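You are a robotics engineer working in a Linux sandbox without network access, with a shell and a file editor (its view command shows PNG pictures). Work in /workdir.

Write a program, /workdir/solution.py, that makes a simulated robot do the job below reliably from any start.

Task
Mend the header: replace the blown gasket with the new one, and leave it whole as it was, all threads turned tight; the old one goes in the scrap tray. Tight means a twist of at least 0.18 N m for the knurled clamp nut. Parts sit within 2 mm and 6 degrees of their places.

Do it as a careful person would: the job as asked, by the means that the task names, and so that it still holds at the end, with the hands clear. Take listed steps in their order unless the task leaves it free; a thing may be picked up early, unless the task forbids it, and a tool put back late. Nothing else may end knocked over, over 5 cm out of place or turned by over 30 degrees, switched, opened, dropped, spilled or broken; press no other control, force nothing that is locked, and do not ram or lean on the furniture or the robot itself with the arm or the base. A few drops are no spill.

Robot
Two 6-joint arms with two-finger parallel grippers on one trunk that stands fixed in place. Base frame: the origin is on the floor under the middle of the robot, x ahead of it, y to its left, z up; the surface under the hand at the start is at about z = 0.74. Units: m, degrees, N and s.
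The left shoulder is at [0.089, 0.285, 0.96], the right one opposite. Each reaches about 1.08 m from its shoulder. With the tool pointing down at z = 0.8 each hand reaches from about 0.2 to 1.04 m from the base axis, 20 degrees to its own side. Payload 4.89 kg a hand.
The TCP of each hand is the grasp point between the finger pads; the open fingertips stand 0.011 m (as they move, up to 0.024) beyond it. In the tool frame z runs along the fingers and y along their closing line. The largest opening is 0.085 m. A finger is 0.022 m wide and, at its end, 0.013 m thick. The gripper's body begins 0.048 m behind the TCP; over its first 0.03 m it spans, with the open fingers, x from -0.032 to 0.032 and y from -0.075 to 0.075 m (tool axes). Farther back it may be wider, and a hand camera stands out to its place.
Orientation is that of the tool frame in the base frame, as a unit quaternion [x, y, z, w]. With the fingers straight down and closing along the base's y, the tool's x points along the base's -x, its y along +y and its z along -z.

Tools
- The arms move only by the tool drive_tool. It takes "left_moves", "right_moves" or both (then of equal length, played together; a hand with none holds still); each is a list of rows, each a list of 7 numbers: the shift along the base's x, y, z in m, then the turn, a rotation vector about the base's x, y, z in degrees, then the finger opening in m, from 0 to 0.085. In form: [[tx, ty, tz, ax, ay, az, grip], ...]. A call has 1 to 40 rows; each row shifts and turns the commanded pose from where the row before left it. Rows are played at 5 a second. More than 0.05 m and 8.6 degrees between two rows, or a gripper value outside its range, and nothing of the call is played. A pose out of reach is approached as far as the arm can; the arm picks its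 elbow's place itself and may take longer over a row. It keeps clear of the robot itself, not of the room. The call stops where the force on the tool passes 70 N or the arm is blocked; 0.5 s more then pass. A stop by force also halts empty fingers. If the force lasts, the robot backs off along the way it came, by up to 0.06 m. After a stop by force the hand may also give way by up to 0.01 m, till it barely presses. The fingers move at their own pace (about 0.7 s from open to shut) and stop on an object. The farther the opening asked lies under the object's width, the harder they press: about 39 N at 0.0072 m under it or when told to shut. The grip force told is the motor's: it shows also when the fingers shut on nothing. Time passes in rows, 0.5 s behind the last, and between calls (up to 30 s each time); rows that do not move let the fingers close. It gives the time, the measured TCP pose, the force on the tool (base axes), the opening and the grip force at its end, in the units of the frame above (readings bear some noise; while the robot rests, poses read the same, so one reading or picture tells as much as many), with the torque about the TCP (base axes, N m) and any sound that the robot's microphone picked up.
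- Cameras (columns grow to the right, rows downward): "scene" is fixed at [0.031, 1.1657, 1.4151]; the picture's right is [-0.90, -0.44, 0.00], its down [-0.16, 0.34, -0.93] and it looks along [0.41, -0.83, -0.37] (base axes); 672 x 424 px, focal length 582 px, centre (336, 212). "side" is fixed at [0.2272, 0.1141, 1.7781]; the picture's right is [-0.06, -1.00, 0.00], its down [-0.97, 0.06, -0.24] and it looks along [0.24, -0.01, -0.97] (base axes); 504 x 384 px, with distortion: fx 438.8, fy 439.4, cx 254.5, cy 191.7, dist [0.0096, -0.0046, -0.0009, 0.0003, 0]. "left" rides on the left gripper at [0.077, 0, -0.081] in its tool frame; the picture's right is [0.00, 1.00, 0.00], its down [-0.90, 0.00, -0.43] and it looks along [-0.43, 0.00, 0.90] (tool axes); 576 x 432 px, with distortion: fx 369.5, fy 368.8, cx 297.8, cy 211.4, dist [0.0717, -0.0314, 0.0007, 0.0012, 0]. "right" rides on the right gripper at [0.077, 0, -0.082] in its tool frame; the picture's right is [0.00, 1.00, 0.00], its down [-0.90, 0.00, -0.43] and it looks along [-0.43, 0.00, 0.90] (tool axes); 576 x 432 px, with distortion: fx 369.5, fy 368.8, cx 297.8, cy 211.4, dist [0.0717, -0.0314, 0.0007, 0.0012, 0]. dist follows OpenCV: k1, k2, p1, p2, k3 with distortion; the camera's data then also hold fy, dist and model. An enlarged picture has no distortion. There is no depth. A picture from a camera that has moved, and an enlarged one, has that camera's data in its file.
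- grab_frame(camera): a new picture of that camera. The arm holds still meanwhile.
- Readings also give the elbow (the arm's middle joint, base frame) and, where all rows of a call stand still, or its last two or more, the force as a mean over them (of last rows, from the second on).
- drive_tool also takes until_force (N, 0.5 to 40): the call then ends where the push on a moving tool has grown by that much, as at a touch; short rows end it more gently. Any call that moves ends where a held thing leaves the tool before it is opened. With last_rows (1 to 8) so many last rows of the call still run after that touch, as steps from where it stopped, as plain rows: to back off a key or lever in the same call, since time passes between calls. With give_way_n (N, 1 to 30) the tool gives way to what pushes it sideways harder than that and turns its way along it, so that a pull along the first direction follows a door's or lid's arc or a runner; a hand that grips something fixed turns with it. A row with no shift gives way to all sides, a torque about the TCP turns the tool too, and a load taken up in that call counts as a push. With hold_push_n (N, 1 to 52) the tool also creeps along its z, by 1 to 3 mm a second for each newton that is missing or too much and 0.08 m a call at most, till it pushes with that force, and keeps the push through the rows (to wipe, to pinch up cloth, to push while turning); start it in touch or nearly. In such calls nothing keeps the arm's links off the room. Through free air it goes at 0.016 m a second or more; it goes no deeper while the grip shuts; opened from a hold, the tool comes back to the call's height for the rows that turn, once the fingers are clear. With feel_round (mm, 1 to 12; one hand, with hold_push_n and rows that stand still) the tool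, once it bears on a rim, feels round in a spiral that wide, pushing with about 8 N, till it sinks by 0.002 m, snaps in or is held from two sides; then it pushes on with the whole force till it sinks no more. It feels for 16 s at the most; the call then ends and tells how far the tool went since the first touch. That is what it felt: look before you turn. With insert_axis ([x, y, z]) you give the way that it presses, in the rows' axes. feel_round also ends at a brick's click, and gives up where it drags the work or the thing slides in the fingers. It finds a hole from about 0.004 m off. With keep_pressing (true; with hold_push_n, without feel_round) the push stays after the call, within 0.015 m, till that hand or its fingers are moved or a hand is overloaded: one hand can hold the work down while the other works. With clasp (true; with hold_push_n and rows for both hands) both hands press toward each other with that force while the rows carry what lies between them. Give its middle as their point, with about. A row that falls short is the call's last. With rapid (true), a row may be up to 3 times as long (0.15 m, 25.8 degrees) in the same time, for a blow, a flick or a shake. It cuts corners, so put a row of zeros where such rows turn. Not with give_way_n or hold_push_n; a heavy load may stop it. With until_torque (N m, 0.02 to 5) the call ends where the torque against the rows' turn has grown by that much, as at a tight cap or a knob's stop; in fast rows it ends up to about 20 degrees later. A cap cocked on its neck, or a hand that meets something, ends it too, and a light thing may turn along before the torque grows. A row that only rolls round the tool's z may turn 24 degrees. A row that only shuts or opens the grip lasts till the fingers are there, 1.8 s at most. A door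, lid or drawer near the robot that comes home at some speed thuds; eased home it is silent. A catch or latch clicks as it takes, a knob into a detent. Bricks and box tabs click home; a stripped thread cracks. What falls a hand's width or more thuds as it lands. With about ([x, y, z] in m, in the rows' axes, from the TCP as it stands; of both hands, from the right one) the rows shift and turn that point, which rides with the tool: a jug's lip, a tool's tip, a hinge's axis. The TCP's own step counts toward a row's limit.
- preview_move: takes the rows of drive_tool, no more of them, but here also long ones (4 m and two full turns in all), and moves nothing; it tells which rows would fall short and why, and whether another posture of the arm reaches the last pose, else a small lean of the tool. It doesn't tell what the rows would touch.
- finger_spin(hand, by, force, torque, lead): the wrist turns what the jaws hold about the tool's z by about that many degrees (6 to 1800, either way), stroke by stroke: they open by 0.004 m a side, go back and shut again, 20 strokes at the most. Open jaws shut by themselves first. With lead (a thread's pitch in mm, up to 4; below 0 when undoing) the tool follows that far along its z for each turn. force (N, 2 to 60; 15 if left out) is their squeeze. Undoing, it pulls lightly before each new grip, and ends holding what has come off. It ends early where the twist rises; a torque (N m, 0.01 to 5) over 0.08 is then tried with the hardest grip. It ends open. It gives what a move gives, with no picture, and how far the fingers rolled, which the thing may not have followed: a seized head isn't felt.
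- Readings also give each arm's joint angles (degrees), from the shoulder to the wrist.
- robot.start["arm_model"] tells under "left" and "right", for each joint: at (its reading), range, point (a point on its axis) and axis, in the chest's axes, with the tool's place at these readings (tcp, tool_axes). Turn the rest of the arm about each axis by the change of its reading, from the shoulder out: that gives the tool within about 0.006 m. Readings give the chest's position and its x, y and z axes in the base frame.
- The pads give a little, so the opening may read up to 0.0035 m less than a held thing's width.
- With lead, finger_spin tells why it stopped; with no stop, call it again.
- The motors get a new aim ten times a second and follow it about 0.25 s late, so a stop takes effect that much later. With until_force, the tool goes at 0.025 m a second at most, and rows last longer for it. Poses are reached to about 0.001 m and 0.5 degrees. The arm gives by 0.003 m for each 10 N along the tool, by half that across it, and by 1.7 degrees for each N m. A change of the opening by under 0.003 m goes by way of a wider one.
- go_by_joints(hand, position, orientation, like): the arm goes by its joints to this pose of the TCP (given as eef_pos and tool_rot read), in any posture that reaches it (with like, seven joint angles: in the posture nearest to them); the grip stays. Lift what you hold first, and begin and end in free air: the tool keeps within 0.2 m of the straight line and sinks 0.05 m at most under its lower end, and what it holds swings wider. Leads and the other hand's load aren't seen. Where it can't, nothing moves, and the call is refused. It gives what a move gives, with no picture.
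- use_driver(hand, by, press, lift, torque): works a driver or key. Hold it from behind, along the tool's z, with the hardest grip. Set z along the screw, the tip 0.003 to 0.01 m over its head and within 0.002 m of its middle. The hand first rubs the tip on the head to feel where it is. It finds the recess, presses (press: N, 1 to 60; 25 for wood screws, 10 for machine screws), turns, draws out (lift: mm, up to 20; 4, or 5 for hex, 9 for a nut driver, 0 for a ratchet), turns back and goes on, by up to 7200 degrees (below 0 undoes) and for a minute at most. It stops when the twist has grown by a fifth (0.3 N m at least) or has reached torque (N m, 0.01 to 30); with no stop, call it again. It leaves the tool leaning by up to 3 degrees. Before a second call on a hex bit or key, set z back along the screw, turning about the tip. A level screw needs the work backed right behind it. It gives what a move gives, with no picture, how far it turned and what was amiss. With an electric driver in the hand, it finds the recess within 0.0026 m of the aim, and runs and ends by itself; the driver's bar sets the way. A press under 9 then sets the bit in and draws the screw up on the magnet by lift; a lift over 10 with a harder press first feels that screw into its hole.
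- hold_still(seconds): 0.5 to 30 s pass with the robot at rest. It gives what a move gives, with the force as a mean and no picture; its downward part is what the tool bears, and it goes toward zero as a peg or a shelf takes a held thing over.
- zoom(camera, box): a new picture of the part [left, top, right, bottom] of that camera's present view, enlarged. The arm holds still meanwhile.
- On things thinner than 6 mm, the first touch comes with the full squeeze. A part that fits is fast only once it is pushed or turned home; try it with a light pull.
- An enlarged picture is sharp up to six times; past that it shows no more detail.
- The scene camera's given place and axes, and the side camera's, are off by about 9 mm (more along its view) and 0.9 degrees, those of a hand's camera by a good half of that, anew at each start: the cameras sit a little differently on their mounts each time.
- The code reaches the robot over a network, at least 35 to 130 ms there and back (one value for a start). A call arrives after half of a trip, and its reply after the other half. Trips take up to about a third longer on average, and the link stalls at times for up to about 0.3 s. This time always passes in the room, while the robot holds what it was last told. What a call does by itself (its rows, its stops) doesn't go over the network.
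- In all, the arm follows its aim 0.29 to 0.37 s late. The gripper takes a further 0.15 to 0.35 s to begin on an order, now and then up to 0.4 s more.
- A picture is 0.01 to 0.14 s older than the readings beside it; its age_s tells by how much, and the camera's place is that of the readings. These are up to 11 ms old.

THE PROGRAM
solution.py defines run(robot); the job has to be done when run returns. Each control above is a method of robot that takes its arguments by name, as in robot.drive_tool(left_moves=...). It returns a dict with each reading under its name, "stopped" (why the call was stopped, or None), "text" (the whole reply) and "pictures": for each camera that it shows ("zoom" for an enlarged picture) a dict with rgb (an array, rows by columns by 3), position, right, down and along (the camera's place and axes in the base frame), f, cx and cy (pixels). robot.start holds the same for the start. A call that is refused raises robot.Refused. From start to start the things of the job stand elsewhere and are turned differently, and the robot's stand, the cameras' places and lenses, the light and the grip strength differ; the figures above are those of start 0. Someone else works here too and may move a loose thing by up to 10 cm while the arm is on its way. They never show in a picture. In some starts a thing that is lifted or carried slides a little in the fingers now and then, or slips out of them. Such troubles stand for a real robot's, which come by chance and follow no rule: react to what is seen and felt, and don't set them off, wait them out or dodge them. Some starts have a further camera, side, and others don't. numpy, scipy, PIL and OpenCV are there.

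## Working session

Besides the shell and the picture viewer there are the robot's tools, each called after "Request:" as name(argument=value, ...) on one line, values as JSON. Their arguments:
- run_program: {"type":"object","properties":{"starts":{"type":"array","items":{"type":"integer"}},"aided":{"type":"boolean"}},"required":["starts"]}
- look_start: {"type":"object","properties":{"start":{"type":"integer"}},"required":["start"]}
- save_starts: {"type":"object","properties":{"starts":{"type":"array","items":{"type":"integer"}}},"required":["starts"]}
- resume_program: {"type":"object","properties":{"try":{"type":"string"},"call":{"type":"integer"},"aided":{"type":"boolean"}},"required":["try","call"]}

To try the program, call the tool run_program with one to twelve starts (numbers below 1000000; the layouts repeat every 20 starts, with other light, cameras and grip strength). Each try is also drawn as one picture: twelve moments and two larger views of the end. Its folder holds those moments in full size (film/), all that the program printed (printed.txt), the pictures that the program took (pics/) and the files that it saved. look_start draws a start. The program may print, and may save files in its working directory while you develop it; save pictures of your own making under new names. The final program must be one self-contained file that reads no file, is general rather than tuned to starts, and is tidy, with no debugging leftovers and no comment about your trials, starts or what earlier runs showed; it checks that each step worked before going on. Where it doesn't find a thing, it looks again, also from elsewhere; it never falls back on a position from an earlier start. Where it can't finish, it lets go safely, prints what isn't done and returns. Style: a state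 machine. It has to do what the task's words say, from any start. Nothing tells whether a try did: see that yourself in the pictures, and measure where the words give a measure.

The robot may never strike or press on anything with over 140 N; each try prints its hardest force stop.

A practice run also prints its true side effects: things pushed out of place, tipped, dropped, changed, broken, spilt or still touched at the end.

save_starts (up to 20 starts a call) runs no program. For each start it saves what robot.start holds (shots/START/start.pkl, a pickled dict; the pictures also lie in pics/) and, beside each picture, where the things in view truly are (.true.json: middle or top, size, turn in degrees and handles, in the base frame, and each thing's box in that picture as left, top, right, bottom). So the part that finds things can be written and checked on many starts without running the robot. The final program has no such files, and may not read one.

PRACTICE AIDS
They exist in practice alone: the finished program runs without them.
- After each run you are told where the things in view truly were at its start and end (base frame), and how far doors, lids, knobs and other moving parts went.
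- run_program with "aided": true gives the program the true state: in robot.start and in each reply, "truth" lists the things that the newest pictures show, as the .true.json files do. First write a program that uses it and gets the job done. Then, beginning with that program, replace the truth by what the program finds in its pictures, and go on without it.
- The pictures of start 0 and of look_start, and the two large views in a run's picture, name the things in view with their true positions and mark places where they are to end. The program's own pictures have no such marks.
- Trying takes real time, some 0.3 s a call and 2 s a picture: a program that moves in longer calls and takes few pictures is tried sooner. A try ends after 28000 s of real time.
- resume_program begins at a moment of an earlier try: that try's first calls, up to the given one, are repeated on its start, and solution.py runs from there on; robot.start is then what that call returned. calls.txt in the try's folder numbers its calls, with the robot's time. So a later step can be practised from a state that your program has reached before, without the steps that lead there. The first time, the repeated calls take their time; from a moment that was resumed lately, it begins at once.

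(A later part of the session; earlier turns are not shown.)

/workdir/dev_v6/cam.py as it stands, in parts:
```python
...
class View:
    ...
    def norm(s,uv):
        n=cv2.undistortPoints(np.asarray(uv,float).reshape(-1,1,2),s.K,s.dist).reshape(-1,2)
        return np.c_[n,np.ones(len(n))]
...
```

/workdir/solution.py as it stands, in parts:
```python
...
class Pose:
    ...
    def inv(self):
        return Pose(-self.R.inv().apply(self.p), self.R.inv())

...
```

Request:
run_program(starts=[100,101,102,103,104,105,106,107,108,109,110,111])

```text
start 100: the program ran to its end; ended at 883 s after 496 calls; force stops 0; side effects: none; picture: runs/044_start100/film.png
truly, at the start (base frame, m): new gasket middle [0.512, -0.073, 0.759], turned -107.0 degrees; header casting middle [0.556, 0.125, 0.788], turned -90.0 degrees; clamp yoke middle [0.527, 0.125, 0.798], turned -90.0 degrees; knurled clamp nut middle [0.527, 0.16, 0.823], turned -90.0 degrees; knurled clamp nut middle [0.527, 0.09, 0.823], turned -90.0 degrees; blown gasket middle [0.527, 0.125, 0.771], turned -90.0 degrees; scrap tray top [0.395, -0.066, 0.744], turned -93.0 degrees; gasket rest middle [0.512, -0.073, 0.749], turned -107.0 degrees; whistle lever middle [0.433, -0.259, 0.764], turned -90.0 degrees; whistle leaflet middle [0.731, -0.385, 0.873], turned -90.0 degrees; wet header leaflet middle [0.731, 0.055, 0.873], turned -90.0 degrees; valve spring middle [0.363, -0.21, 0.759], turned -90.0 degrees; scrap tray middle [0.395, -0.066, 0.751], turned -93.0 degrees; steel ball middle [0.363, -0.26, 0.761], turned -90.0 degrees; acorn nut middle [0.439, -0.363, 0.763], turned -90.0 degrees; valve plunger middle [0.363, -0.315, 0.763], turned -90.0 degrees
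truly, at the end (base frame, m): new gasket middle [0.527, 0.125, 0.771], turned -90.0 degrees; header casting middle [0.556, 0.125, 0.788], turned -90.0 degrees; clamp yoke middle [0.527, 0.125, 0.798], turned -90.0 degrees; knurled clamp nut middle [0.527, 0.16, 0.823], turned -2.0 degrees; knurled clamp nut middle [0.527, 0.09, 0.823], turned 24.0 degrees; blown gasket middle [0.396, -0.066, 0.745], turned -93.0 degrees; scrap tray top [0.395, -0.066, 0.744], turned -93.0 degrees; wet header leaflet middle [0.731, 0.055, 0.873], turned -90.0 degrees; gasket rest middle [0.512, -0.073, 0.749], turned -107.0 degrees; scrap tray middle [0.395, -0.066, 0.751], turned -93.0 degrees; whistle bell middle [0.433, -0.485, 0.773], turned -90.0 degrees; spacer sleeve middle [0.433, -0.42, 0.771], turned -90.0 degrees; valve bonnet middle [0.363, -0.435, 0.768], turned -90.0 degrees; copper washer middle [0.363, -0.5, 0.759], turned -90.0 degrees; acorn nut middle [0.439, -0.363, 0.763], turned -90.0 degrees; pivot pin middle [0.36, -0.37, 0.761], turned -90.0 degrees
The header is mended.

start 101: the program ran to its end; ended at 834 s after 477 calls; force stops 0; side effects: none; picture: runs/044_start101/film.png
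truly, at the start (base frame, m): new gasket middle [0.471, -0.12, 0.759], turned -86.0 degrees; header casting middle [0.456, 0.075, 0.788], turned -90.0 degrees; clamp yoke middle [0.427, 0.075, 0.798], turned -90.0 degrees; knurled clamp nut middle [0.427, 0.11, 0.823], turned -90.0 degrees; knurled clamp nut middle [0.427, 0.04, 0.823], turned -90.0 degrees; blown gasket middle [0.427, 0.075, 0.771], turned -90.0 degrees; scrap tray top [0.302, -0.021, 0.744], turned -76.0 degrees; whistle leaflet middle [0.631, -0.435, 0.873], turned -90.0 degrees; wet header leaflet middle [0.626, 0.003, 0.873], turned -92.0 degrees; gasket rest middle [0.471, -0.12, 0.749], turned -86.0 degrees; whistle lever middle [0.333, -0.309, 0.764], turned -90.0 degrees
truly, at the end (base frame, m): new gasket middle [0.427, 0.075, 0.771], turned -90.0 degrees; header casting middle [0.456, 0.076, 0.788], turned -89.0 degrees; clamp yoke middle [0.428, 0.075, 0.798], turned -90.0 degrees; knurled clamp nut middle [0.427, 0.11, 0.823], turned 22.0 degrees; knurled clamp nut middle [0.427, 0.04, 0.823], turned 49.0 degrees; blown gasket middle [0.301, -0.019, 0.745], turned -76.0 degrees; scrap tray top [0.302, -0.021, 0.744], turned -76.0 degrees; scrap tray middle [0.302, -0.021, 0.751], turned -76.0 degrees; wet header leaflet middle [0.626, 0.003, 0.873], turned -92.0 degrees; gasket rest middle [0.471, -0.12, 0.749], turned -86.0 degrees; whistle leaflet middle [0.631, -0.435, 0.873], turned -90.0 degrees; whistle bell middle [0.333, -0.535, 0.773], turned -90.0 degrees; spacer sleeve middle [0.333, -0.47, 0.771], turned -90.0 degrees; acorn nut middle [0.339, -0.413, 0.763], turned -90.0 degrees; valve bonnet middle [0.263, -0.485, 0.768], turned -90.0 degrees; whistle parts board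 middle [0.299, -0.435, 0.753], turned -90.0 degrees
The header is mended.

start 102: the program ran to its end; ended at 853 s after 468 calls; force stops 0; side effects: none; picture: runs/044_start102/film.png
truly, at the start (base frame, m): new gasket middle [0.579, -0.095, 0.759], turned -90.0 degrees; header casting middle [0.556, 0.125, 0.788], turned -90.0 degrees; clamp yoke middle [0.527, 0.125, 0.798], turned -90.0 degrees; knurled clamp nut middle [0.527, 0.16, 0.823], turned -90.0 degrees; knurled clamp nut middle [0.527, 0.09, 0.823], turned -90.0 degrees; blown gasket middle [0.527, 0.125, 0.771], turned -90.0 degrees; scrap tray top [0.427, -0.031, 0.744], turned -95.0 degrees; gasket rest middle [0.579, -0.095, 0.749], turned -90.0 degrees; wet header leaflet middle [0.731, 0.055, 0.873], turned -90.0 degrees; scrap tray middle [0.427, -0.031, 0.751], turned -95.0 degrees; whistle lever middle [0.433, -0.259, 0.764], turned -90.0 degrees; valve spring middle [0.363, -0.21, 0.759], turned -90.0 degrees; steel ball middle [0.363, -0.26, 0.761], turned -90.0 degrees; whistle leaflet middle [0.731, -0.385, 0.873], turned -90.0 degrees; valve plunger middle [0.363, -0.315, 0.763], turned -90.0 degrees; acorn nut middle [0.439, -0.363, 0.763], turned -90.0 degrees
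truly, at the end (base frame, m): new gasket middle [0.527, 0.126, 0.771], turned -90.0 degrees; header casting middle [0.556, 0.126, 0.788], turned -90.0 degrees; clamp yoke middle [0.527, 0.125, 0.798], turned -90.0 degrees; knurled clamp nut middle [0.527, 0.16, 0.823], turned 45.0 degrees; knurled clamp nut middle [0.527, 0.09, 0.823], turned 20.0 degrees; blown gasket middle [0.428, -0.029, 0.745], turned -93.0 degrees; scrap tray top [0.427, -0.031, 0.744], turned -95.0 degrees; scrap tray middle [0.427, -0.031, 0.751], turned -95.0 degrees; wet header leaflet middle [0.731, 0.055, 0.873], turned -90.0 degrees; whistle bell middle [0.433, -0.485, 0.773], turned -90.0 degrees; gasket rest middle [0.579, -0.095, 0.749], turned -90.0 degrees; spacer sleeve middle [0.433, -0.42, 0.771], turned -90.0 degrees; valve bonnet middle [0.363, -0.435, 0.768], turned -90.0 degrees; copper washer middle [0.363, -0.5, 0.759], turned -90.0 degrees; acorn nut middle [0.439, -0.363, 0.763], turned -90.0 degrees; pivot pin middle [0.361, -0.37, 0.761], turned -90.0 degrees
The header is mended.

start 103: the program ran to its end; ended at 864 s after 542 calls; force stops 0; side effects: none; picture: runs/044_start103/film.png
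truly, at the start (base frame, m): new gasket middle [0.44, 0.017, 0.759], turned -84.0 degrees; header casting middle [0.556, 0.125, 0.788], turned -90.0 degrees; clamp yoke middle [0.527, 0.125, 0.798], turned -90.0 degrees; knurled clamp nut middle [0.527, 0.16, 0.823], turned -90.0 degrees; knurled clamp nut middle [0.527, 0.09, 0.823], turned -90.0 degrees; blown gasket middle [0.527, 0.125, 0.771], turned -90.0 degrees; scrap tray top [0.39, 0.188, 0.744], turned -94.0 degrees; wet header leaflet middle [0.727, 0.051, 0.873], turned -91.0 degrees; gasket rest middle [0.44, 0.017, 0.749], turned -84.0 degrees; whistle lever middle [0.433, -0.259, 0.764], turned -90.0 degrees; valve spring middle [0.363, -0.21, 0.759], turned -90.0 degrees; scrap tray middle [0.39, 0.188, 0.751], turned -94.0 degrees; valve plunger middle [0.363, -0.315, 0.763], turned -90.0 degrees; whistle leaflet middle [0.731, -0.385, 0.873], turned -90.0 degrees; acorn nut middle [0.439, -0.363, 0.763], turned -90.0 degrees
truly, at the end (base frame, m): new gasket middle [0.527, 0.126, 0.771], turned -90.0 degrees; header casting middle [0.555, 0.125, 0.788], turned -90.0 degrees; clamp yoke middle [0.527, 0.125, 0.798], turned -91.0 degrees; knurled clamp nut middle [0.527, 0.16, 0.823], turned 36.0 degrees; knurled clamp nut middle [0.527, 0.09, 0.823], turned -60.0 degrees; blown gasket middle [0.392, 0.187, 0.745], turned -93.0 degrees; scrap tray top [0.39, 0.188, 0.744], turned -94.0 degrees; scrap tray middle [0.39, 0.188, 0.751], turned -94.0 degrees; gasket rest middle [0.44, 0.017, 0.749], turned -84.0 degrees; wet header leaflet middle [0.727, 0.051, 0.873], turned -91.0 degrees; whistle bell middle [0.433, -0.485, 0.773], turned -90.0 degrees; spacer sleeve middle [0.433, -0.42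, 0.771], turned -90.0 degrees; valve bonnet middle [0.363, -0.435, 0.768], turned -90.0 degrees; copper washer middle [0.363, -0.5, 0.759], turned -90.0 degrees; acorn nut middle [0.439, -0.363, 0.763], turned -90.0 degrees; pivot pin middle [0.36, -0.37, 0.761], turned -90.0 degrees
The header is mended.

start 104: the program ran to its end; ended at 809 s after 461 calls; force stops 0; side effects: none; picture: runs/044_start104/film.png
truly, at the start (base frame, m): new gasket middle [0.633, -0.143, 0.759], turned -93.0 degrees; header casting middle [0.656, 0.075, 0.788], turned -90.0 degrees; clamp yoke middle [0.627, 0.075, 0.798], turned -90.0 degrees; knurled clamp nut middle [0.627, 0.11, 0.823], turned -90.0 degrees; knurled clamp nut middle [0.627, 0.04, 0.823], turned -90.0 degrees; blown gasket middle [0.627, 0.075, 0.771], turned -90.0 degrees; scrap tray top [0.502, -0.038, 0.744], turned 85.0 degrees; whistle lever middle [0.533, -0.309, 0.764], turned -90.0 degrees; valve spring middle [0.463, -0.26, 0.759], turned -90.0 degrees; steel ball middle [0.463, -0.31, 0.761], turned -90.0 degrees; valve plunger middle [0.463, -0.365, 0.763], turned -90.0 degrees; gasket rest middle [0.633, -0.143, 0.749], turned -93.0 degrees; acorn nut middle [0.539, -0.413, 0.763], turned -90.0 degrees; spacer sleeve middle [0.533, -0.47, 0.771], turned -90.0 degrees; pivot pin middle [0.46, -0.42, 0.761], turned -90.0 degrees; whistle parts board middle [0.499, -0.435, 0.753], turned -90.0 degrees
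truly, at the end (base frame, m): new gasket middle [0.627, 0.074, 0.771], turned -91.0 degrees; header casting middle [0.656, 0.074, 0.788], turned -90.0 degrees; clamp yoke middle [0.627, 0.075, 0.798], turned -90.0 degrees; knurled clamp nut middle [0.627, 0.11, 0.823], turned 24.0 degrees; knurled clamp nut middle [0.627, 0.04, 0.823], turned 58.0 degrees; blown gasket middle [0.503, -0.037, 0.745], turned -95.0 degrees; scrap tray top [0.502, -0.038, 0.744], turned 85.0 degrees; scrap tray middle [0.502, -0.038, 0.751], turned 85.0 degrees; wet header leaflet middle [0.837, 0.009, 0.873], turned -90.0 degrees; gasket rest middle [0.633, -0.143, 0.749], turned -93.0 degrees; whistle bell middle [0.533, -0.535, 0.773], turned -90.0 degrees; valve bonnet middle [0.463, -0.485, 0.768], turned -90.0 degrees; spacer sleeve middle [0.533, -0.47, 0.771], turned -90.0 degrees; copper washer middle [0.463, -0.55, 0.759], turned -90.0 degrees; pivot pin middle [0.46, -0.42, 0.761], turned -90.0 degrees; valve plunger middle [0.463, -0.365, 0.763], turned -90.0 degrees
The header is mended.

start 105: the program ran to its end; ended at 838 s after 507 calls; force stops 0; side effects: none; picture: runs/044_start105/film.png
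truly, at the start (base frame, m): new gasket middle [0.6, -0.084, 0.759], turned -107.0 degrees; header casting middle [0.656, 0.075, 0.788], turned -90.0 degrees; clamp yoke middle [0.627, 0.075, 0.798], turned -90.0 degrees; knurled clamp nut middle [0.627, 0.11, 0.823], turned -90.0 degrees; knurled clamp nut middle [0.627, 0.04, 0.823], turned -90.0 degrees; blown gasket middle [0.627, 0.075, 0.771], turned -90.0 degrees; scrap tray top [0.464, -0.028, 0.744], turned -86.0 degrees; whistle lever middle [0.533, -0.309, 0.764], turned -90.0 degrees; valve spring middle [0.463, -0.26, 0.759], turned -90.0 degrees; gasket rest middle [0.6, -0.084, 0.749], turned -107.0 degrees; steel ball middle [0.463, -0.31, 0.761], turned -90.0 degrees; valve plunger middle [0.463, -0.365, 0.763], turned -90.0 degrees; scrap tray middle [0.464, -0.028, 0.751], turned -86.0 degrees; wet header leaflet middle [0.822, 0.002, 0.873], turned -91.0 degrees; acorn nut middle [0.539, -0.413, 0.763], turned -90.0 degrees; pivot pin middle [0.46, -0.42, 0.761], turned -90.0 degrees
truly, at the end (base frame, m): new gasket middle [0.627, 0.076, 0.771], turned -90.0 degrees; header casting middle [0.655, 0.075, 0.788], turned -90.0 degrees; clamp yoke middle [0.626, 0.075, 0.798], turned -90.0 degrees; knurled clamp nut middle [0.627, 0.11, 0.823], turned 26.0 degrees; knurled clamp nut middle [0.627, 0.04, 0.823], turned -70.0 degrees; blown gasket middle [0.464, -0.026, 0.745], turned -85.0 degrees; scrap tray top [0.464, -0.028, 0.744], turned -86.0 degrees; scrap tray middle [0.464, -0.028, 0.751], turned -86.0 degrees; gasket rest middle [0.6, -0.084, 0.749], turned -107.0 degrees; wet header leaflet middle [0.822, 0.002, 0.873], turned -91.0 degrees; whistle bell middle [0.533, -0.535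, 0.773], turned -90.0 degrees; valve bonnet middle [0.463, -0.485, 0.768], turned -90.0 degrees; spacer sleeve middle [0.533, -0.47, 0.771], turned -90.0 degrees; copper washer middle [0.463, -0.55, 0.759], turned -90.0 degrees; pivot pin middle [0.46, -0.42, 0.761], turned -90.0 degrees; valve plunger middle [0.463, -0.365, 0.763], turned -90.0 degrees
The header is mended.

start 106: the program ran to its end; ended at 880 s after 482 calls; force stops 0; side effects: none; picture: runs/044_start106/film.png
truly, at the start (base frame, m): new gasket middle [0.562, -0.013, 0.759], turned -97.0 degrees; header casting middle [0.606, 0.175, 0.788], turned -90.0 degrees; clamp yoke middle [0.577, 0.175, 0.798], turned -90.0 degrees; knurled clamp nut middle [0.577, 0.21, 0.823], turned -90.0 degrees; knurled clamp nut middle [0.577, 0.14, 0.823], turned -90.0 degrees; blown gasket middle [0.577, 0.175, 0.771], turned -90.0 degrees; scrap tray top [0.458, 0.053, 0.744], turned -91.0 degrees; whistle lever middle [0.483, -0.209, 0.764], turned -90.0 degrees; valve spring middle [0.413, -0.16, 0.759], turned -90.0 degrees; gasket rest middle [0.562, -0.013, 0.749], turned -97.0 degrees; steel ball middle [0.413, -0.21, 0.761], turned -90.0 degrees; valve plunger middle [0.413, -0.265, 0.763], turned -90.0 degrees; acorn nut middle [0.489, -0.313, 0.763], turned -90.0 degrees; scrap tray middle [0.458, 0.053, 0.751], turned -91.0 degrees; pivot pin middle [0.41, -0.32, 0.761], turned -90.0 degrees; spacer sleeve middle [0.483, -0.37, 0.771], turned -90.0 degrees
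truly, at the end (base frame, m): new gasket middle [0.577, 0.175, 0.771], turned -90.0 degrees; header casting middle [0.606, 0.176, 0.788], turned -90.0 degrees; clamp yoke middle [0.578, 0.175, 0.798], turned -90.0 degrees; knurled clamp nut middle [0.577, 0.21, 0.823], turned 38.0 degrees; knurled clamp nut middle [0.577, 0.14, 0.823], turned -6.0 degrees; blown gasket middle [0.459, 0.055, 0.745], turned -91.0 degrees; scrap tray top [0.458, 0.053, 0.744], turned -91.0 degrees; scrap tray middle [0.458, 0.053, 0.751], turned -91.0 degrees; wet header leaflet middle [0.778, 0.103, 0.873], turned -90.0 degrees; gasket rest middle [0.562, -0.013, 0.749], turned -97.0 degrees; whistle bell middle [0.483, -0.435, 0.773], turned -90.0 degrees; copper washer middle [0.413, -0.45, 0.759], turned -90.0 degrees; valve bonnet middle [0.413, -0.385, 0.768], turned -90.0 degrees; spacer sleeve middle [0.483, -0.37, 0.771], turned -90.0 degrees; pivot pin middle [0.41, -0.32, 0.761], turned -90.0 degrees; whistle parts board middle [0.449, -0.335, 0.753], turned -90.0 degrees
The header is mended.

start 107: the program ran to its end; ended at 794 s after 464 calls; force stops 0; side effects: none; picture: runs/044_start107/film.png
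truly, at the start (base frame, m): new gasket middle [0.536, -0.179, 0.759], turned -98.0 degrees; header casting middle [0.556, 0.025, 0.788], turned -90.0 degrees; clamp yoke middle [0.527, 0.025, 0.798], turned -90.0 degrees; knurled clamp nut middle [0.527, 0.06, 0.823], turned -90.0 degrees; knurled clamp nut middle [0.527, -0.01, 0.823], turned -90.0 degrees; blown gasket middle [0.527, 0.025, 0.771], turned -90.0 degrees; scrap tray top [0.393, -0.168, 0.744], turned -72.0 degrees; wet header leaflet middle [0.731, -0.045, 0.873], turned -90.0 degrees; gasket rest middle [0.536, -0.179, 0.749], turned -98.0 degrees; whistle leaflet middle [0.731, -0.485, 0.873], turned -90.0 degrees; whistle lever middle [0.433, -0.359, 0.764], turned -90.0 degrees; valve spring middle [0.363, -0.31, 0.759], turned -90.0 degrees; scrap tray middle [0.393, -0.168, 0.751], turned -72.0 degrees; steel ball middle [0.363, -0.36, 0.761], turned -90.0 degrees; acorn nut middle [0.439, -0.463, 0.763], turned -90.0 degrees; valve plunger middle [0.363, -0.415, 0.763], turned -90.0 degrees
truly, at the end (base frame, m): new gasket middle [0.527, 0.024, 0.771], turned -90.0 degrees; header casting middle [0.556, 0.024, 0.788], turned -90.0 degrees; clamp yoke middle [0.528, 0.025, 0.798], turned -90.0 degrees; knurled clamp nut middle [0.527, 0.06, 0.823], turned 27.0 degrees; knurled clamp nut middle [0.527, -0.01, 0.823], turned 52.0 degrees; blown gasket middle [0.394, -0.166, 0.745], turned -72.0 degrees; scrap tray top [0.393, -0.168, 0.744], turned -72.0 degrees; wet header leaflet middle [0.731, -0.045, 0.873], turned -90.0 degrees; gasket rest middle [0.536, -0.179, 0.749], turned -98.0 degrees; scrap tray middle [0.393, -0.168, 0.751], turned -72.0 degrees; spacer sleeve middle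 [0.433, -0.52, 0.771], turned -90.0 degrees; whistle bell middle [0.433, -0.585, 0.773], turned -90.0 degrees; acorn nut middle [0.439, -0.463, 0.763], turned -90.0 degrees; valve bonnet middle [0.363, -0.535, 0.768], turned -90.0 degrees; valve plunger middle [0.363, -0.415, 0.763], turned -90.0 degrees; pivot pin middle [0.36, -0.47, 0.761], turned -90.0 degrees
The header is mended.

start 108: the program ran to its end; ended at 968 s after 488 calls; force stops 0; side effects: none; picture: runs/044_start108/film.png
truly, at the start (base frame, m): new gasket middle [0.567, -0.106, 0.759], turned -99.0 degrees; header casting middle [0.556, 0.075, 0.788], turned -90.0 degrees; clamp yoke middle [0.527, 0.075, 0.798], turned -90.0 degrees; knurled clamp nut middle [0.527, 0.11, 0.823], turned -90.0 degrees; knurled clamp nut middle [0.527, 0.04, 0.823], turned -90.0 degrees; blown gasket middle [0.527, 0.075, 0.771], turned -90.0 degrees; scrap tray top [0.417, -0.076, 0.744], turned -81.0 degrees; whistle leaflet middle [0.731, -0.435, 0.873], turned -90.0 degrees; whistle lever middle [0.433, -0.309, 0.764], turned -90.0 degrees; gasket rest middle [0.567, -0.106, 0.749], turned -99.0 degrees; acorn nut middle [0.439, -0.413, 0.763], turned -90.0 degrees; wet header leaflet middle [0.731, 0.005, 0.873], turned -90.0 degrees; valve plunger middle [0.363, -0.365, 0.763], turned -90.0 degrees; valve spring middle [0.363, -0.26, 0.759], turned -90.0 degrees
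truly, at the end (base frame, m): new gasket middle [0.528, 0.075, 0.771], turned -90.0 degrees; header casting middle [0.556, 0.075, 0.788], turned -90.0 degrees; clamp yoke middle [0.527, 0.075, 0.798], turned -90.0 degrees; knurled clamp nut middle [0.527, 0.11, 0.823], turned 28.0 degrees; knurled clamp nut middle [0.527, 0.04, 0.823], turned -68.0 degrees; blown gasket middle [0.417, -0.076, 0.745], turned -82.0 degrees; scrap tray top [0.417, -0.076, 0.744], turned -81.0 degrees; scrap tray middle [0.417, -0.076, 0.751], turned -81.0 degrees; wet header leaflet middle [0.731, 0.005, 0.873], turned -90.0 degrees; gasket rest middle [0.567, -0.106, 0.749], turned -99.0 degrees; whistle bell middle [0.433, -0.535, 0.773], turned -90.0 degrees; spacer sleeve middle [0.433, -0.47, 0.771], turned -90.0 degrees; valve bonnet middle [0.363, -0.485, 0.768], turned -90.0 degrees; acorn nut middle [0.439, -0.413, 0.763], turned -90.0 degrees; copper washer middle [0.363, -0.55, 0.759], turned -90.0 degrees; pivot pin middle [0.361, -0.42, 0.761], turned -90.0 degrees
The header is mended.

start 109: the program ran to its end; ended at 795 s after 480 calls; force stops 0; side effects: none; picture: runs/044_start109/film.png
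truly, at the start (base frame, m): new gasket middle [0.398, -0.135, 0.759], turned -84.0 degrees; header casting middle [0.456, 0.075, 0.788], turned -90.0 degrees; clamp yoke middle [0.427, 0.075, 0.798], turned -90.0 degrees; knurled clamp nut middle [0.427, 0.11, 0.823], turned -90.0 degrees; knurled clamp nut middle [0.427, 0.04, 0.823], turned -90.0 degrees; blown gasket middle [0.427, 0.075, 0.771], turned -90.0 degrees; scrap tray top [0.285, -0.011, 0.744], turned -85.0 degrees; wet header leaflet middle [0.631, 0.005, 0.873], turned -90.0 degrees; whistle leaflet middle [0.631, -0.435, 0.873], turned -90.0 degrees; gasket rest middle [0.398, -0.135, 0.749], turned -84.0 degrees; whistle lever middle [0.333, -0.309, 0.764], turned -90.0 degrees; valve spring middle [0.263, -0.26, 0.759], turned -90.0 degrees; acorn nut middle [0.339, -0.413, 0.763], turned -90.0 degrees; steel ball middle [0.263, -0.31, 0.761], turned -90.0 degrees
truly, at the end (base frame, m): new gasket middle [0.426, 0.074, 0.771], turned -90.0 degrees; header casting middle [0.455, 0.075, 0.788], turned -90.0 degrees; clamp yoke middle [0.427, 0.075, 0.798], turned -90.0 degrees; knurled clamp nut middle [0.427, 0.11, 0.823], turned 59.0 degrees; knurled clamp nut middle [0.427, 0.04, 0.823], turned -38.0 degrees; blown gasket middle [0.285, -0.01, 0.745], turned -84.0 degrees; scrap tray top [0.285, -0.011, 0.744], turned -85.0 degrees; scrap tray middle [0.285, -0.011, 0.751], turned -85.0 degrees; wet header leaflet middle [0.631, 0.005, 0.873], turned -90.0 degrees; gasket rest middle [0.398, -0.135, 0.749], turned -84.0 degrees; whistle leaflet middle [0.631, -0.435, 0.873], turned -90.0 degrees; whistle bell middle [0.333, -0.535, 0.773], turned -90.0 degrees; spacer sleeve middle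 [0.333, -0.47, 0.771], turned -90.0 degrees; acorn nut middle [0.339, -0.413, 0.763], turned -90.0 degrees; valve bonnet middle [0.263, -0.485, 0.768], turned -90.0 degrees; whistle parts board middle [0.299, -0.435, 0.753], turned -90.0 degrees
The header is mended.

start 110: the program ran to its end; ended at 873 s after 476 calls; force stops 0; side effects: none; picture: runs/044_start110/film.png
truly, at the start (base frame, m): new gasket middle [0.51, 0.022, 0.759], turned -104.0 degrees; header casting middle [0.556, 0.175, 0.788], turned -90.0 degrees; clamp yoke middle [0.527, 0.175, 0.798], turned -90.0 degrees; knurled clamp nut middle [0.527, 0.21, 0.823], turned -90.0 degrees; knurled clamp nut middle [0.527, 0.14, 0.823], turned -90.0 degrees; blown gasket middle [0.527, 0.175, 0.771], turned -90.0 degrees; scrap tray top [0.376, 0.004, 0.744], turned -86.0 degrees; whistle lever middle [0.433, -0.209, 0.764], turned -90.0 degrees; gasket rest middle [0.51, 0.022, 0.749], turned -104.0 degrees; valve spring middle [0.363, -0.16, 0.759], turned -90.0 degrees; whistle leaflet middle [0.731, -0.335, 0.873], turned -90.0 degrees; steel ball middle [0.363, -0.21, 0.761], turned -90.0 degrees; valve plunger middle [0.363, -0.265, 0.763], turned -90.0 degrees; acorn nut middle [0.439, -0.313, 0.763], turned -90.0 degrees; wet header leaflet middle [0.732, 0.103, 0.873], turned -91.0 degrees; scrap tray middle [0.376, 0.004, 0.751], turned -86.0 degrees
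truly, at the end (base frame, m): new gasket middle [0.528, 0.176, 0.771], turned -90.0 degrees; header casting middle [0.555, 0.175, 0.788], turned -90.0 degrees; clamp yoke middle [0.526, 0.175, 0.798], turned -90.0 degrees; knurled clamp nut middle [0.527, 0.21, 0.823], turned 2.0 degrees; knurled clamp nut middle [0.527, 0.14, 0.823], turned 58.0 degrees; blown gasket middle [0.378, 0.006, 0.745], turned -86.0 degrees; scrap tray top [0.376, 0.004, 0.744], turned -86.0 degrees; gasket rest middle [0.51, 0.022, 0.749], turned -104.0 degrees; wet header leaflet middle [0.732, 0.103, 0.873], turned -91.0 degrees; scrap tray middle [0.376, 0.004, 0.751], turned -86.0 degrees; whistle bell middle [0.433, -0.435, 0.773], turned -90.0 degrees; spacer sleeve middle [0.433, -0.37, 0.771], turned -90.0 degrees; copper washer middle [0.363, -0.45, 0.759], turned -90.0 degrees; valve bonnet middle [0.363, -0.385, 0.768], turned -90.0 degrees; acorn nut middle [0.439, -0.313, 0.763], turned -90.0 degrees; whistle parts board middle [0.399, -0.335, 0.753], turned -90.0 degrees
The header is mended.

start 111: the program ran to its end; ended at 803 s after 458 calls; force stops 0; side effects: none; picture: runs/044_start111/film.png
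truly, at the start (base frame, m): new gasket middle [0.449, -0.091, 0.759], turned -95.0 degrees; header casting middle [0.456, 0.075, 0.788], turned -90.0 degrees; clamp yoke middle [0.427, 0.075, 0.798], turned -90.0 degrees; knurled clamp nut middle [0.427, 0.11, 0.823], turned -90.0 degrees; knurled clamp nut middle [0.427, 0.04, 0.823], turned -90.0 degrees; blown gasket middle [0.427, 0.075, 0.771], turned -90.0 degrees; scrap tray top [0.29, -0.123, 0.744], turned -55.0 degrees; whistle leaflet middle [0.631, -0.435, 0.873], turned -90.0 degrees; wet header leaflet middle [0.631, 0.005, 0.873], turned -90.0 degrees; gasket rest middle [0.449, -0.091, 0.749], turned -95.0 degrees; whistle lever middle [0.333, -0.309, 0.764], turned -90.0 degrees; acorn nut middle [0.339, -0.413, 0.763], turned -90.0 degrees
truly, at the end (base frame, m): new gasket middle [0.427, 0.075, 0.771], turned -90.0 degrees; header casting middle [0.456, 0.075, 0.788], turned -90.0 degrees; clamp yoke middle [0.427, 0.074, 0.798], turned -90.0 degrees; knurled clamp nut middle [0.427, 0.11, 0.823], turned 63.0 degrees; knurled clamp nut middle [0.427, 0.04, 0.823], turned 58.0 degrees; blown gasket middle [0.291, -0.124, 0.745], turned 124.0 degrees; scrap tray top [0.29, -0.123, 0.744], turned -55.0 degrees; gasket rest middle [0.449, -0.091, 0.749], turned -95.0 degrees; wet header leaflet middle [0.631, 0.005, 0.873], turned -90.0 degrees; scrap tray middle [0.29, -0.123, 0.751], turned -55.0 degrees; whistle leaflet middle [0.631, -0.435, 0.873], turned -90.0 degrees; whistle bell middle [0.333, -0.535, 0.773], turned -90.0 degrees; spacer sleeve middle [0.333, -0.47, 0.771], turned -90.0 degrees; acorn nut middle [0.339, -0.413, 0.763], turned -90.0 degrees; valve bonnet middle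 [0.263, -0.485, 0.768], turned -90.0 degrees; whistle parts board middle [0.299, -0.435, 0.753], turned -90.0 degrees
The header is mended.
```

```bash
cd /workdir/runs; ls 044_start100; head -5 044_start100/calls.txt | cut -c1-250; for s in $(seq 100 111); do echo "== $s"; grep -i "finger_spin" 044_start$s/calls.txt | cut -c1-260; done
```

```text
calls.txt
film
film.png
pics
printed.txt
solution.py
1 2.6 s drive_tool
2 5.1 s drive_tool
3 5.2 s grab_frame
4 9.9 s drive_tool
5 9.9 s grab_frame
== 100
409 710.8 s finger_spin
477 847.0 s finger_spin
492 875.6 s finger_spin
== 101
393 647.5 s finger_spin
459 797.3 s finger_spin
473 826.5 s finger_spin
== 102
391 678.7 s finger_spin
449 816.7 s finger_spin
464 845.6 s finger_spin
== 103
430 663.6 s finger_spin
520 827.7 s finger_spin
538 856.5 s finger_spin
== 104
371 639.1 s finger_spin
441 772.7 s finger_spin
457 801.3 s finger_spin
== 105
427 668.8 s finger_spin
491 803.7 s finger_spin
503 830.6 s finger_spin
== 106
397 679.4 s finger_spin
466 844.4 s finger_spin
478 872.7 s finger_spin
== 107
370 626.0 s finger_spin
443 757.6 s finger_spin
460 786.7 s finger_spin
== 108
400 766.5 s finger_spin
471 934.3 s finger_spin
484 960.8 s finger_spin
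== 109
399 637.1 s finger_spin
465 764.7 s finger_spin
476 788.0 s finger_spin
== 110
377 692.4 s finger_spin
457 837.2 s finger_spin
472 865.2 s finger_spin
== 111
373 637.0 s finger_spin
440 769.1 s finger_spin
454 795.9 s finger_spin
```

View /workdir/runs/044_start108/film.png

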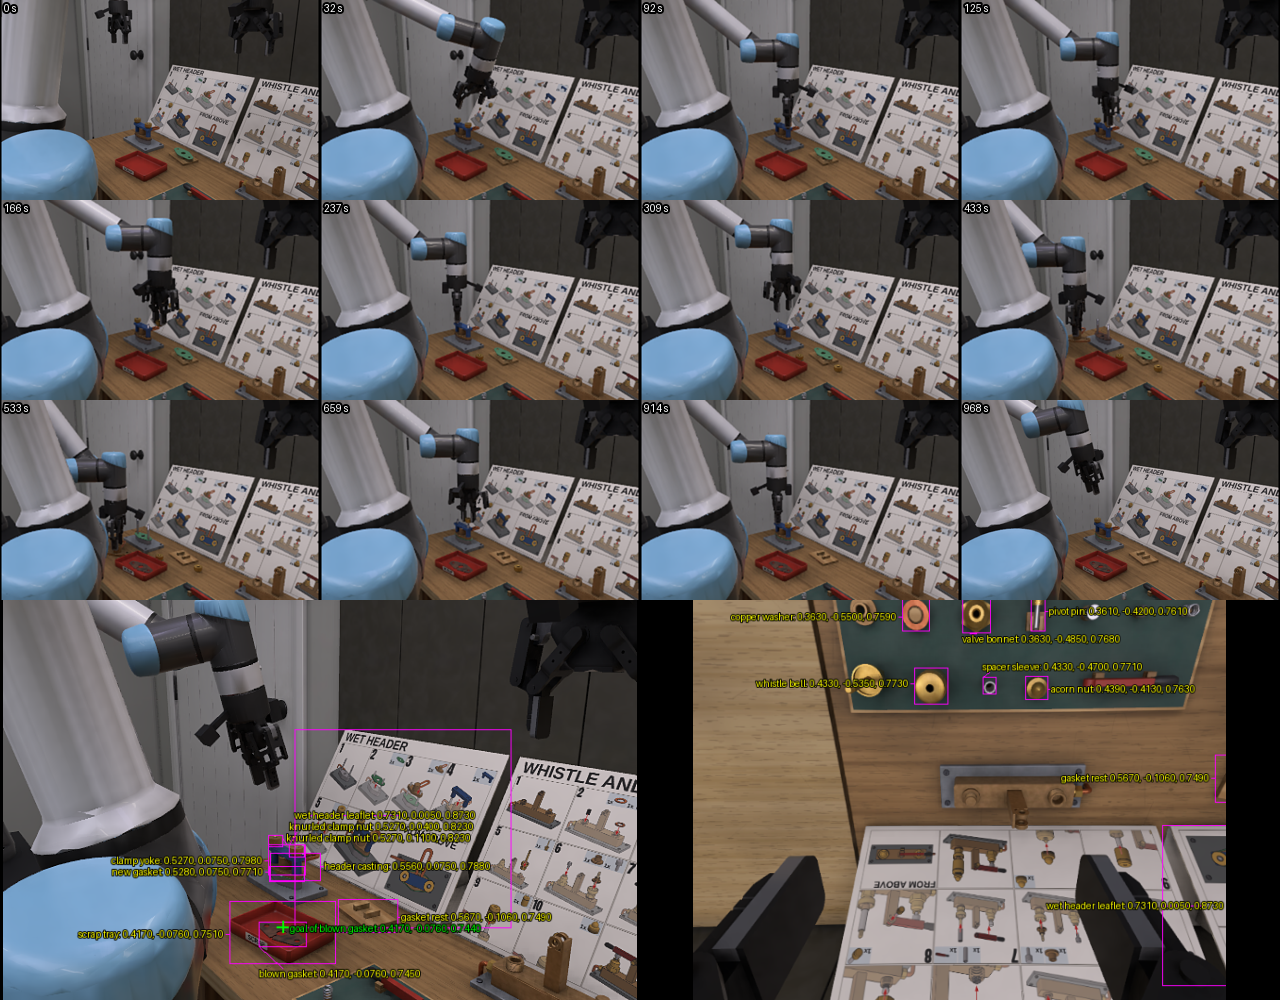

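```bash
cd /workdir/runs; for s in $(seq 100 111); do echo "$s pics $(ls 044_start$s/pics/*.png | wc -l) grabs $(grep -c grab_frame 044_start$s/calls.txt) drives $(grep -c drive_tool 044_start$s/calls.txt) previews $(grep -c preview 044_start$s/calls.txt)"; done; ls 044_start103/pics | head -8; cat 044_start103/pics/$(ls 044_start103/pics | grep json | sed -n 20p) | head -40; cat ../dev/hook.py
```

```text
100 pics 89 grabs 85 drives 298 previews 110
101 pics 80 grabs 76 drives 280 previews 118
102 pics 81 grabs 77 drives 260 previews 128
103 pics 85 grabs 81 drives 305 previews 153
104 pics 83 grabs 79 drives 274 previews 105
105 pics 86 grabs 82 drives 294 previews 128
106 pics 83 grabs 79 drives 287 previews 113
107 pics 80 grabs 76 drives 267 previews 118
108 pics 83 grabs 79 drives 279 previews 127
109 pics 80 grabs 76 drives 262 previews 139
110 pics 81 grabs 77 drives 283 previews 113
111 pics 85 grabs 81 drives 277 previews 97
000_left.json
000_left.png
000_right.json
000_right.png
000_scene.json
000_scene.png
000_side.json
000_side.png
{"position": [0.4587, 0.1233, 0.9698], "right": [-0.4941, 0.8695, 0.0003], "down": [0.7872, 0.4472, 0.4246], "along": [0.369, 0.21, -0.9054], "f": 369.5, "cx": 297.8, "cy": 211.4, "fy": 368.8, "dist": [0.0717, -0.0314, 0.0007, 0.0012, 0], "model": "radial", "age_s": 0.052}

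# ================= development hooks (not part of the final program)
import json as _json, pickle as _pickle, traceback as _tb
_NAMES={'new gasket':'new gasket','old gasket':'blown gasket','casting':'header casting','yoke':'clamp yoke','first nut':'knurled clamp nut','second nut':'knurled clamp nut','scrap tray':'scrap tray'}
_HALF={'new gasket':(0,0,1),'old gasket':(0,0,1),'casting':(0,29,16.5),'yoke':(0,0,17),'first nut':(0,0,8),'second nut':(0,0,8),'scrap tray':(0,0,4)}
class _Proxy:
    def __init__(s,robot): s._r=robot; s.start=robot.start; s.Refused=robot.Refused; s.log=[]; s.n=0; s.t=0; s.job=None; s.truth={}; s.state=''; s.trace=open('trace.txt','w'); s.calls=0; s.states={}
    def say(s,*a): print('%.0f'%s.t,'#%d'%s.calls,*a,file=s.trace,flush=True)
    def __getattr__(s,name):
        f=getattr(s._r,name)
        def g(**k):
            r=f(**k); s.t=r.get('t',s.t); j=s.job; s.calls+=1
            for nm in set(_NAMES.values()):
                c=[t for t in r.get('truth') or [] if t['name']==nm]
                if c: s.truth[nm]=c
            if name=='grab_frame':
                s.n+=1; p=dict(r['pictures'][k['camera']]); h=j.arm.pose
                p.update(tcp=h.p,quat=h.R.as_quat(),truth=r.get('truth'),opening=j.arm.read('opening'),mount=[*j.mount.p,*j.mount.R.as_quat()],wood=j.wood)
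                p['rgb']=cv2.imencode('.png',p['rgb'])[1]
                tag='p%03d_%s_%s'%(s.n,s.state.replace('_',''),j.part.name.replace(' ','') if j.part else ''); _pickle.dump(p,open(tag+'.pkl','wb')); s.say('  pic',tag)
            elif name=='preview_move':
                s.prev=s.__dict__.get('prev',0)+1
                if 'short' in r['text']: s.say('    preview',r['text'][22:110])
            elif 'left_eef_pos' in r:
                s.log.append(dict(t=s.t,n=s.calls,call=name,state=s.state,pos=r['left_eef_pos'],quat=r['left_tool_rot'],F=r['left_wrist_force'],T=r['left_ft_torque'],op=r['left_opening'],gf=r['left_grasp_force'],stopped=r['stopped'],sound=r.get('sound'),truth=[(t['name'],t.get('centre') or t.get('top'),t['yaw'],t.get('tilt')) for t in r.get('truth') or [] if t['name'] in _NAMES.values()]))
                if r['stopped']: s.say('  stop',r['left_eef_pos'],r['left_wrist_force'],r['left_ft_torque'],r['stopped'].split('): ')[-1][:60])
                if r.get('sound'): s.say('  SOUND',r['sound']); print('SOUND',s.t,r['sound'])
            return r
        return g
    def err(s,part):
        if not part or not part.pose: return ''
        out='at %s yaw %.1f tilt %.1f'%(np.round(part.pose.p*1e3,1),part.pose.yaw,part.pose.tilt)
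        mid=part.pose.apply(np.array(_HALF[part.name])*MM); T=[(np.array(t.get('centre') or t['top']),t) for t in s.truth.get(_NAMES[part.name],[])]
        if T:
            c,raw=min(T,key=lambda t:np.linalg.norm(t[0]-mid)); per=part.shape.period
            out+=' err %s %.1f tilt %s'%(np.round((mid-c)*1e3,1),(part.pose.yaw-raw['yaw']+per/2)%per-per/2,raw.get('tilt'))
        return out
def _pp(p): return None if p is None else [float(x) for x in (*p.p,*p.R.as_quat())]
def _up(a): return None if a is None else Pose(a[:3],Rot.from_quat(a[3:]))
def _dump(j):
    return dict(header=_pp(j.header),mount=_pp(j.mount),wood=[float(w) for w in j.wood],rest=_pp(j.rest),parts=[(p.name,_pp(p.place),_pp(p.pose),_pp(p.spot)) for p in j.parts],steps=[(p.name,g) for p,g in j.steps])
def _bench(j): return {k:np.asarray(v).astype(np.float16 if k in('from_rim','beyond') else float).tolist() for k,v in j.bench.__dict__.items() if k in('centre','corner','from_rim','beyond')}
def _restore(j,d):
    j.header,j.mount,j.wood,j.rest=_up(d['header']),_up(d['mount']),np.array(d['wood']),_up(d['rest'])
    j.parts=[Part(n,k,_up(a),_up(b)) for (n,a,b,c),k in zip(d['parts'],(NUT,NUT,YOKE,CASTING,OLD_GASKET,NEW_GASKET,TRAY))]
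    for p,q in zip(j.parts,d['parts']): p.spot=_up(q[3])
    j.old,j.tray=j.parts[4],j.parts[6]; by={p.name:p for p in j.parts}; j.steps=[(by[n],g) for n,g in d['steps']]
    b=j.bench=Bench.__new__(Bench); b.__dict__.update({k:np.array(v) for k,v in d['bench'].items()}); b.blocked=[]
    st=np.arange(2*b.HALF+1)*b.CELL; b.grid=np.stack(np.meshgrid(st,st,[0],indexing='ij'),-1)[:,:,0]+b.corner
    j.part,j.goal=j.steps[0]
def run(robot):
    np.set_printoptions(suppress=True)
    R=_Proxy(robot); seq=[]
    if RESUME:
        import base64,zlib
        saved=_json.loads(zlib.decompress(base64.b64decode(RESUME[min(RESUME,key=lambda t:abs(t-robot.start['t']))])))
        R.start={**robot.start,'arm_model':saved['arm_model'],'pictures':{'left':dict(position=[0,0,0],right=[1,0,0],down=[0,1,0],along=[0,0,1],rgb=np.zeros(1))}}
        if 'left_eef_pos' not in R.start: R.start.update({k:v for k,v in robot.hold_still(seconds=0.5).items() if k!='pictures'})
    job=R.job=Job(R)
    if RESUME:
        _restore(job,saved)
        def resumed():
            job.arm.drive(job.arm.still()); job.search(job.part,job.look()); return EXPERIMENT(job,R) if EXPERIMENT else job.find
        job.find_header=resumed
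    rng=np.random.default_rng(int(abs(sum(R.start['left_eef_pos']))*1e4)+int(R.start['pictures']['left']['rgb'].sum()%1000)); asked=[]
    A=job.arm; drive0=A.drive; plan={'at':None,'n':0}
    def arm_drop():
        nm=job.part.name; plan['at']=None
        if plan['n']<DROP.get('max',0) and list(asked).count(nm)<2 and rng.random()<DROP.get((nm,job.goal),DROP.get(nm,DROP.get('any',0))): plan['at']=rng.uniform(*DROP.get('way',(0.04,0.3)))
    def drive(rows,**o):
        rows=np.array(rows,float)
        if A.loaded and plan['at'] is not None:
            way=np.cumsum(np.linalg.norm(rows[:,:3],axis=1)); k=np.searchsorted(way,plan['at']); plan['at']-=way[-1]
            if k<len(rows):
                k=max(0,k-2); rows=rows[:k+4].copy(); rows[k:,6]=min(0.085,A.read('opening')+0.008); A.loaded=False; plan['at']=None; plan['n']+=1; asked.append(job.part.name)
                drive0(rows,**o); drive0(A.still()*2); R.say('  DROP',job.part.name,np.round(A.pose.p,3)); seq.append('drop'); raise Slipped
        return drive0(rows,**o)
    A.drive=drive
    def wrap(name):
        f=getattr(job,name)
        def g(*a,**k):
            R.state=name; R.say(name.upper(),job.part.name if job.part else '',job.goal,R.err(job.part)); seq.append(name)
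            if name=='lift': arm_drop()
            if name=='find': R.states[R.calls]=_dump(job)
            return f(*a,**k)
        setattr(job,name,g)
    for name in STATES: wrap(name)
    def note(name):
        f=getattr(job,name)
        def g(*a,**k):
            r=f(*a,**k)
            if name=='see_hold': R.say('  hold',r,np.round(job.held.p*1e3,1),R.err(job.part))
            elif name=='thread_on': R.say('  thread_on',r)
            else: R.say('  '+name,getattr(a[0] if a else None,'name',''),R.err(a[0]) if a else '')
            seq.append(name); return r
        setattr(job,name,g)
    for name in ('see_hold','search','shed_gasket','thread_on'): note(name)
    bg=job.best_grip
    def best_grip():
        g=bg(); R.say('  grip %s cost %.0f yaw %.0f lean %.0f'%(g.use,g.cost,upright(g.hand).yaw-180,lean_of(g.hand)),np.round(g.hand.p*1e3)); return g
    job.best_grip=best_grip
    sa=job.spot_askew
    def spot_askew(v,p):
        r=sa(v,p); R.say('  askew',r and round(r.support,2)); return r
    job.spot_askew=spot_askew
    _fit=fit
    def spy(views,shape,start,freedom,*a,**k):
        r=_fit(views,shape,start,freedom,*a,**k)
        if (not a or a[0] is FINE) and r[1]>0.45 and len(views)==1: R.say('    fit %.2f paint %.2f'%(r[1],views[0].painted(shape,r[0])),np.round(r[0].p*1e3,1),'tilt %.0f'%r[0].tilt)
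        return r
    globals()['fit']=spy
    try: job.run()
    except Exception: print(_tb.format_exc()[-900:])
    finally:
        if job.bench: _json.dump(dict(states=R.states,bench=_bench(job)),open('states.json','w'))
        _json.dump(R.log,open('log.json','w')); print('t %.0f previews %d'%(R.t,R.__dict__.get('prev',0)),{k:seq.count(k) for k in ('find','drop','recover','set_right','drag','back_off')})
STATES=('find_header','measure_header','survey_bench','find','grasp','lift','lay_down','scrap','set_right','drag','put_on','unscrew','screw_down','recover','back_off','finish')
DROP={}
RESUME={}; EXPERIMENT=None
```

```bash
cd /workdir; tail -4 runs/044_start100/calls.txt; cat > dev/tq.py <<'E'
import numpy as np
from scipy.spatial.transform import Rotation as Rot
def run(robot):
    r=robot.hold_still(seconds=0.5)
    def go(p,R,g):
        nonlocal r
        d=np.array(p)-r['left_eef_pos']; v=(R*Rot.from_quat(r['left_tool_rot']).inv()).as_rotvec(degrees=True)
        n=int(max(1,np.ceil(np.linalg.norm(d)/0.015),np.ceil(np.linalg.norm(v)/6)))
        r=robot.drive_tool(left_moves=[[*(d/n),*(v/n),g]]*n+[[0,0,0,0,0,0,g]]*2)
    def yaw(y):
        t=robot.grab_frame(camera='left').get('truth') or []
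        c=[q for q in t if q['name']=='knurled clamp nut' and abs(q['centre'][1]-y)<0.01]
        return c[0]['yaw'] if c else None
    R=Rot.from_euler('z',90,degrees=True)*Rot.from_quat([0,1,0,0])
    for y in (0.16,0.09):
        go([0.527,y,0.89],R,0.039); go([0.527,y,0.89],R,0.039); go([0.527,y,0.844],R,0.039); go([0.527,y,0.844],R,0.039)
        t0=r['left_ft_torque'][2]; print('nut y',y,'yaw before',yaw(y),'zero',t0)
        r=robot.drive_tool(left_moves=[[0,0,0,0,0,0,0.008]])
        for i in range(8):
            r=robot.drive_tool(left_moves=[[0,0,0,0,0,-0.5,0.008]]+[[0,0,0,0,0,0,0.008]]*4)
            print('  turned %.1f torque %.2f nut yaw %s'%(0.5*(i+1),r['left_ft_torque'][2]-t0,yaw(y)))
            if abs(r['left_ft_torque'][2]-t0)>0.36: break
        r=robot.drive_tool(left_moves=[[0,0,0,0,0,0,0.039]])
        go([0.527,y,0.89],R,0.039)
E
cp dev/tq.py solution.py
```

```text
493 876.6 s drive_tool
494 878.1 s drive_tool
495 883.0 s drive_tool
496 883.1 s grab_frame
```

Request:
resume_program(try="044_start100", call=496, aided=true)

```text
start 100: the program ran to its end; ended at 932 s after 49 calls; force stops 0; side effects: none; picture: runs/045_start100/film.png
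truly, at the start (base frame, m): new gasket middle [0.512, -0.073, 0.759], turned -107.0 degrees; header casting middle [0.556, 0.125, 0.788], turned -90.0 degrees; clamp yoke middle [0.527, 0.125, 0.798], turned -90.0 degrees; knurled clamp nut middle [0.527, 0.16, 0.823], turned -90.0 degrees; knurled clamp nut middle [0.527, 0.09, 0.823], turned -90.0 degrees; blown gasket middle [0.527, 0.125, 0.771], turned -90.0 degrees; scrap tray top [0.395, -0.066, 0.744], turned -93.0 degrees; gasket rest middle [0.512, -0.073, 0.749], turned -107.0 degrees; whistle lever middle [0.433, -0.259, 0.764], turned -90.0 degrees; whistle leaflet middle [0.731, -0.385, 0.873], turned -90.0 degrees; wet header leaflet middle [0.731, 0.055, 0.873], turned -90.0 degrees; valve spring middle [0.363, -0.21, 0.759], turned -90.0 degrees; scrap tray middle [0.395, -0.066, 0.751], turned -93.0 degrees; steel ball middle [0.363, -0.26, 0.761], turned -90.0 degrees; acorn nut middle [0.439, -0.363, 0.763], turned -90.0 degrees; valve plunger middle [0.363, -0.315, 0.763], turned -90.0 degrees
truly, at the end (base frame, m): new gasket middle [0.527, 0.124, 0.771], turned -90.0 degrees; header casting middle [0.556, 0.125, 0.788], turned -90.0 degrees; clamp yoke middle [0.527, 0.124, 0.798], turned -90.0 degrees; knurled clamp nut middle [0.527, 0.16, 0.823], turned -10.0 degrees; knurled clamp nut middle [0.527, 0.09, 0.823], turned 25.0 degrees; blown gasket middle [0.396, -0.065, 0.745], turned -91.0 degrees; scrap tray top [0.395, -0.066, 0.744], turned -93.0 degrees; wet header leaflet middle [0.731, 0.055, 0.873], turned -90.0 degrees; gasket rest middle [0.512, -0.073, 0.749], turned -107.0 degrees; scrap tray middle [0.395, -0.066, 0.751], turned -93.0 degrees; whistle bell middle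 [0.433, -0.485, 0.773], turned -90.0 degrees; spacer sleeve middle [0.433, -0.42, 0.771], turned -90.0 degrees; valve bonnet middle [0.363, -0.435, 0.768], turned -90.0 degrees; copper washer middle [0.363, -0.5, 0.759], turned -90.0 degrees; valve spring middle [0.363, -0.21, 0.759], turned -90.0 degrees; acorn nut middle [0.439, -0.363, 0.763], turned -90.0 degrees
nut y 0.16 yaw before -8.0 zero -0.01
  turned 0.5 torque 0.21 nut yaw -8.0
  turned 1.0 torque 0.26 nut yaw -9.0
  turned 1.5 torque 0.18 nut yaw -9.0
  turned 2.0 torque 0.23 nut yaw -9.0
  turned 2.5 torque 0.28 nut yaw -9.0
  turned 3.0 torque 0.14 nut yaw -10.0
  turned 3.5 torque 0.28 nut yaw -10.0
  turned 4.0 torque 0.15 nut yaw -10.0
nut y 0.09 yaw before 26.0 zero -0.05
  turned 0.5 torque 0.19 nut yaw 26.0
  turned 1.0 torque 0.32 nut yaw 26.0
  turned 1.5 torque 0.20 nut yaw 26.0
  turned 2.0 torque 0.23 nut yaw 26.0
  turned 2.5 torque 0.17 nut yaw 25.0
  turned 3.0 torque 0.30 nut yaw 25.0
  turned 3.5 torque 0.23 nut yaw 25.0
  turned 4.0 torque 0.23 nut yaw 25.0
```

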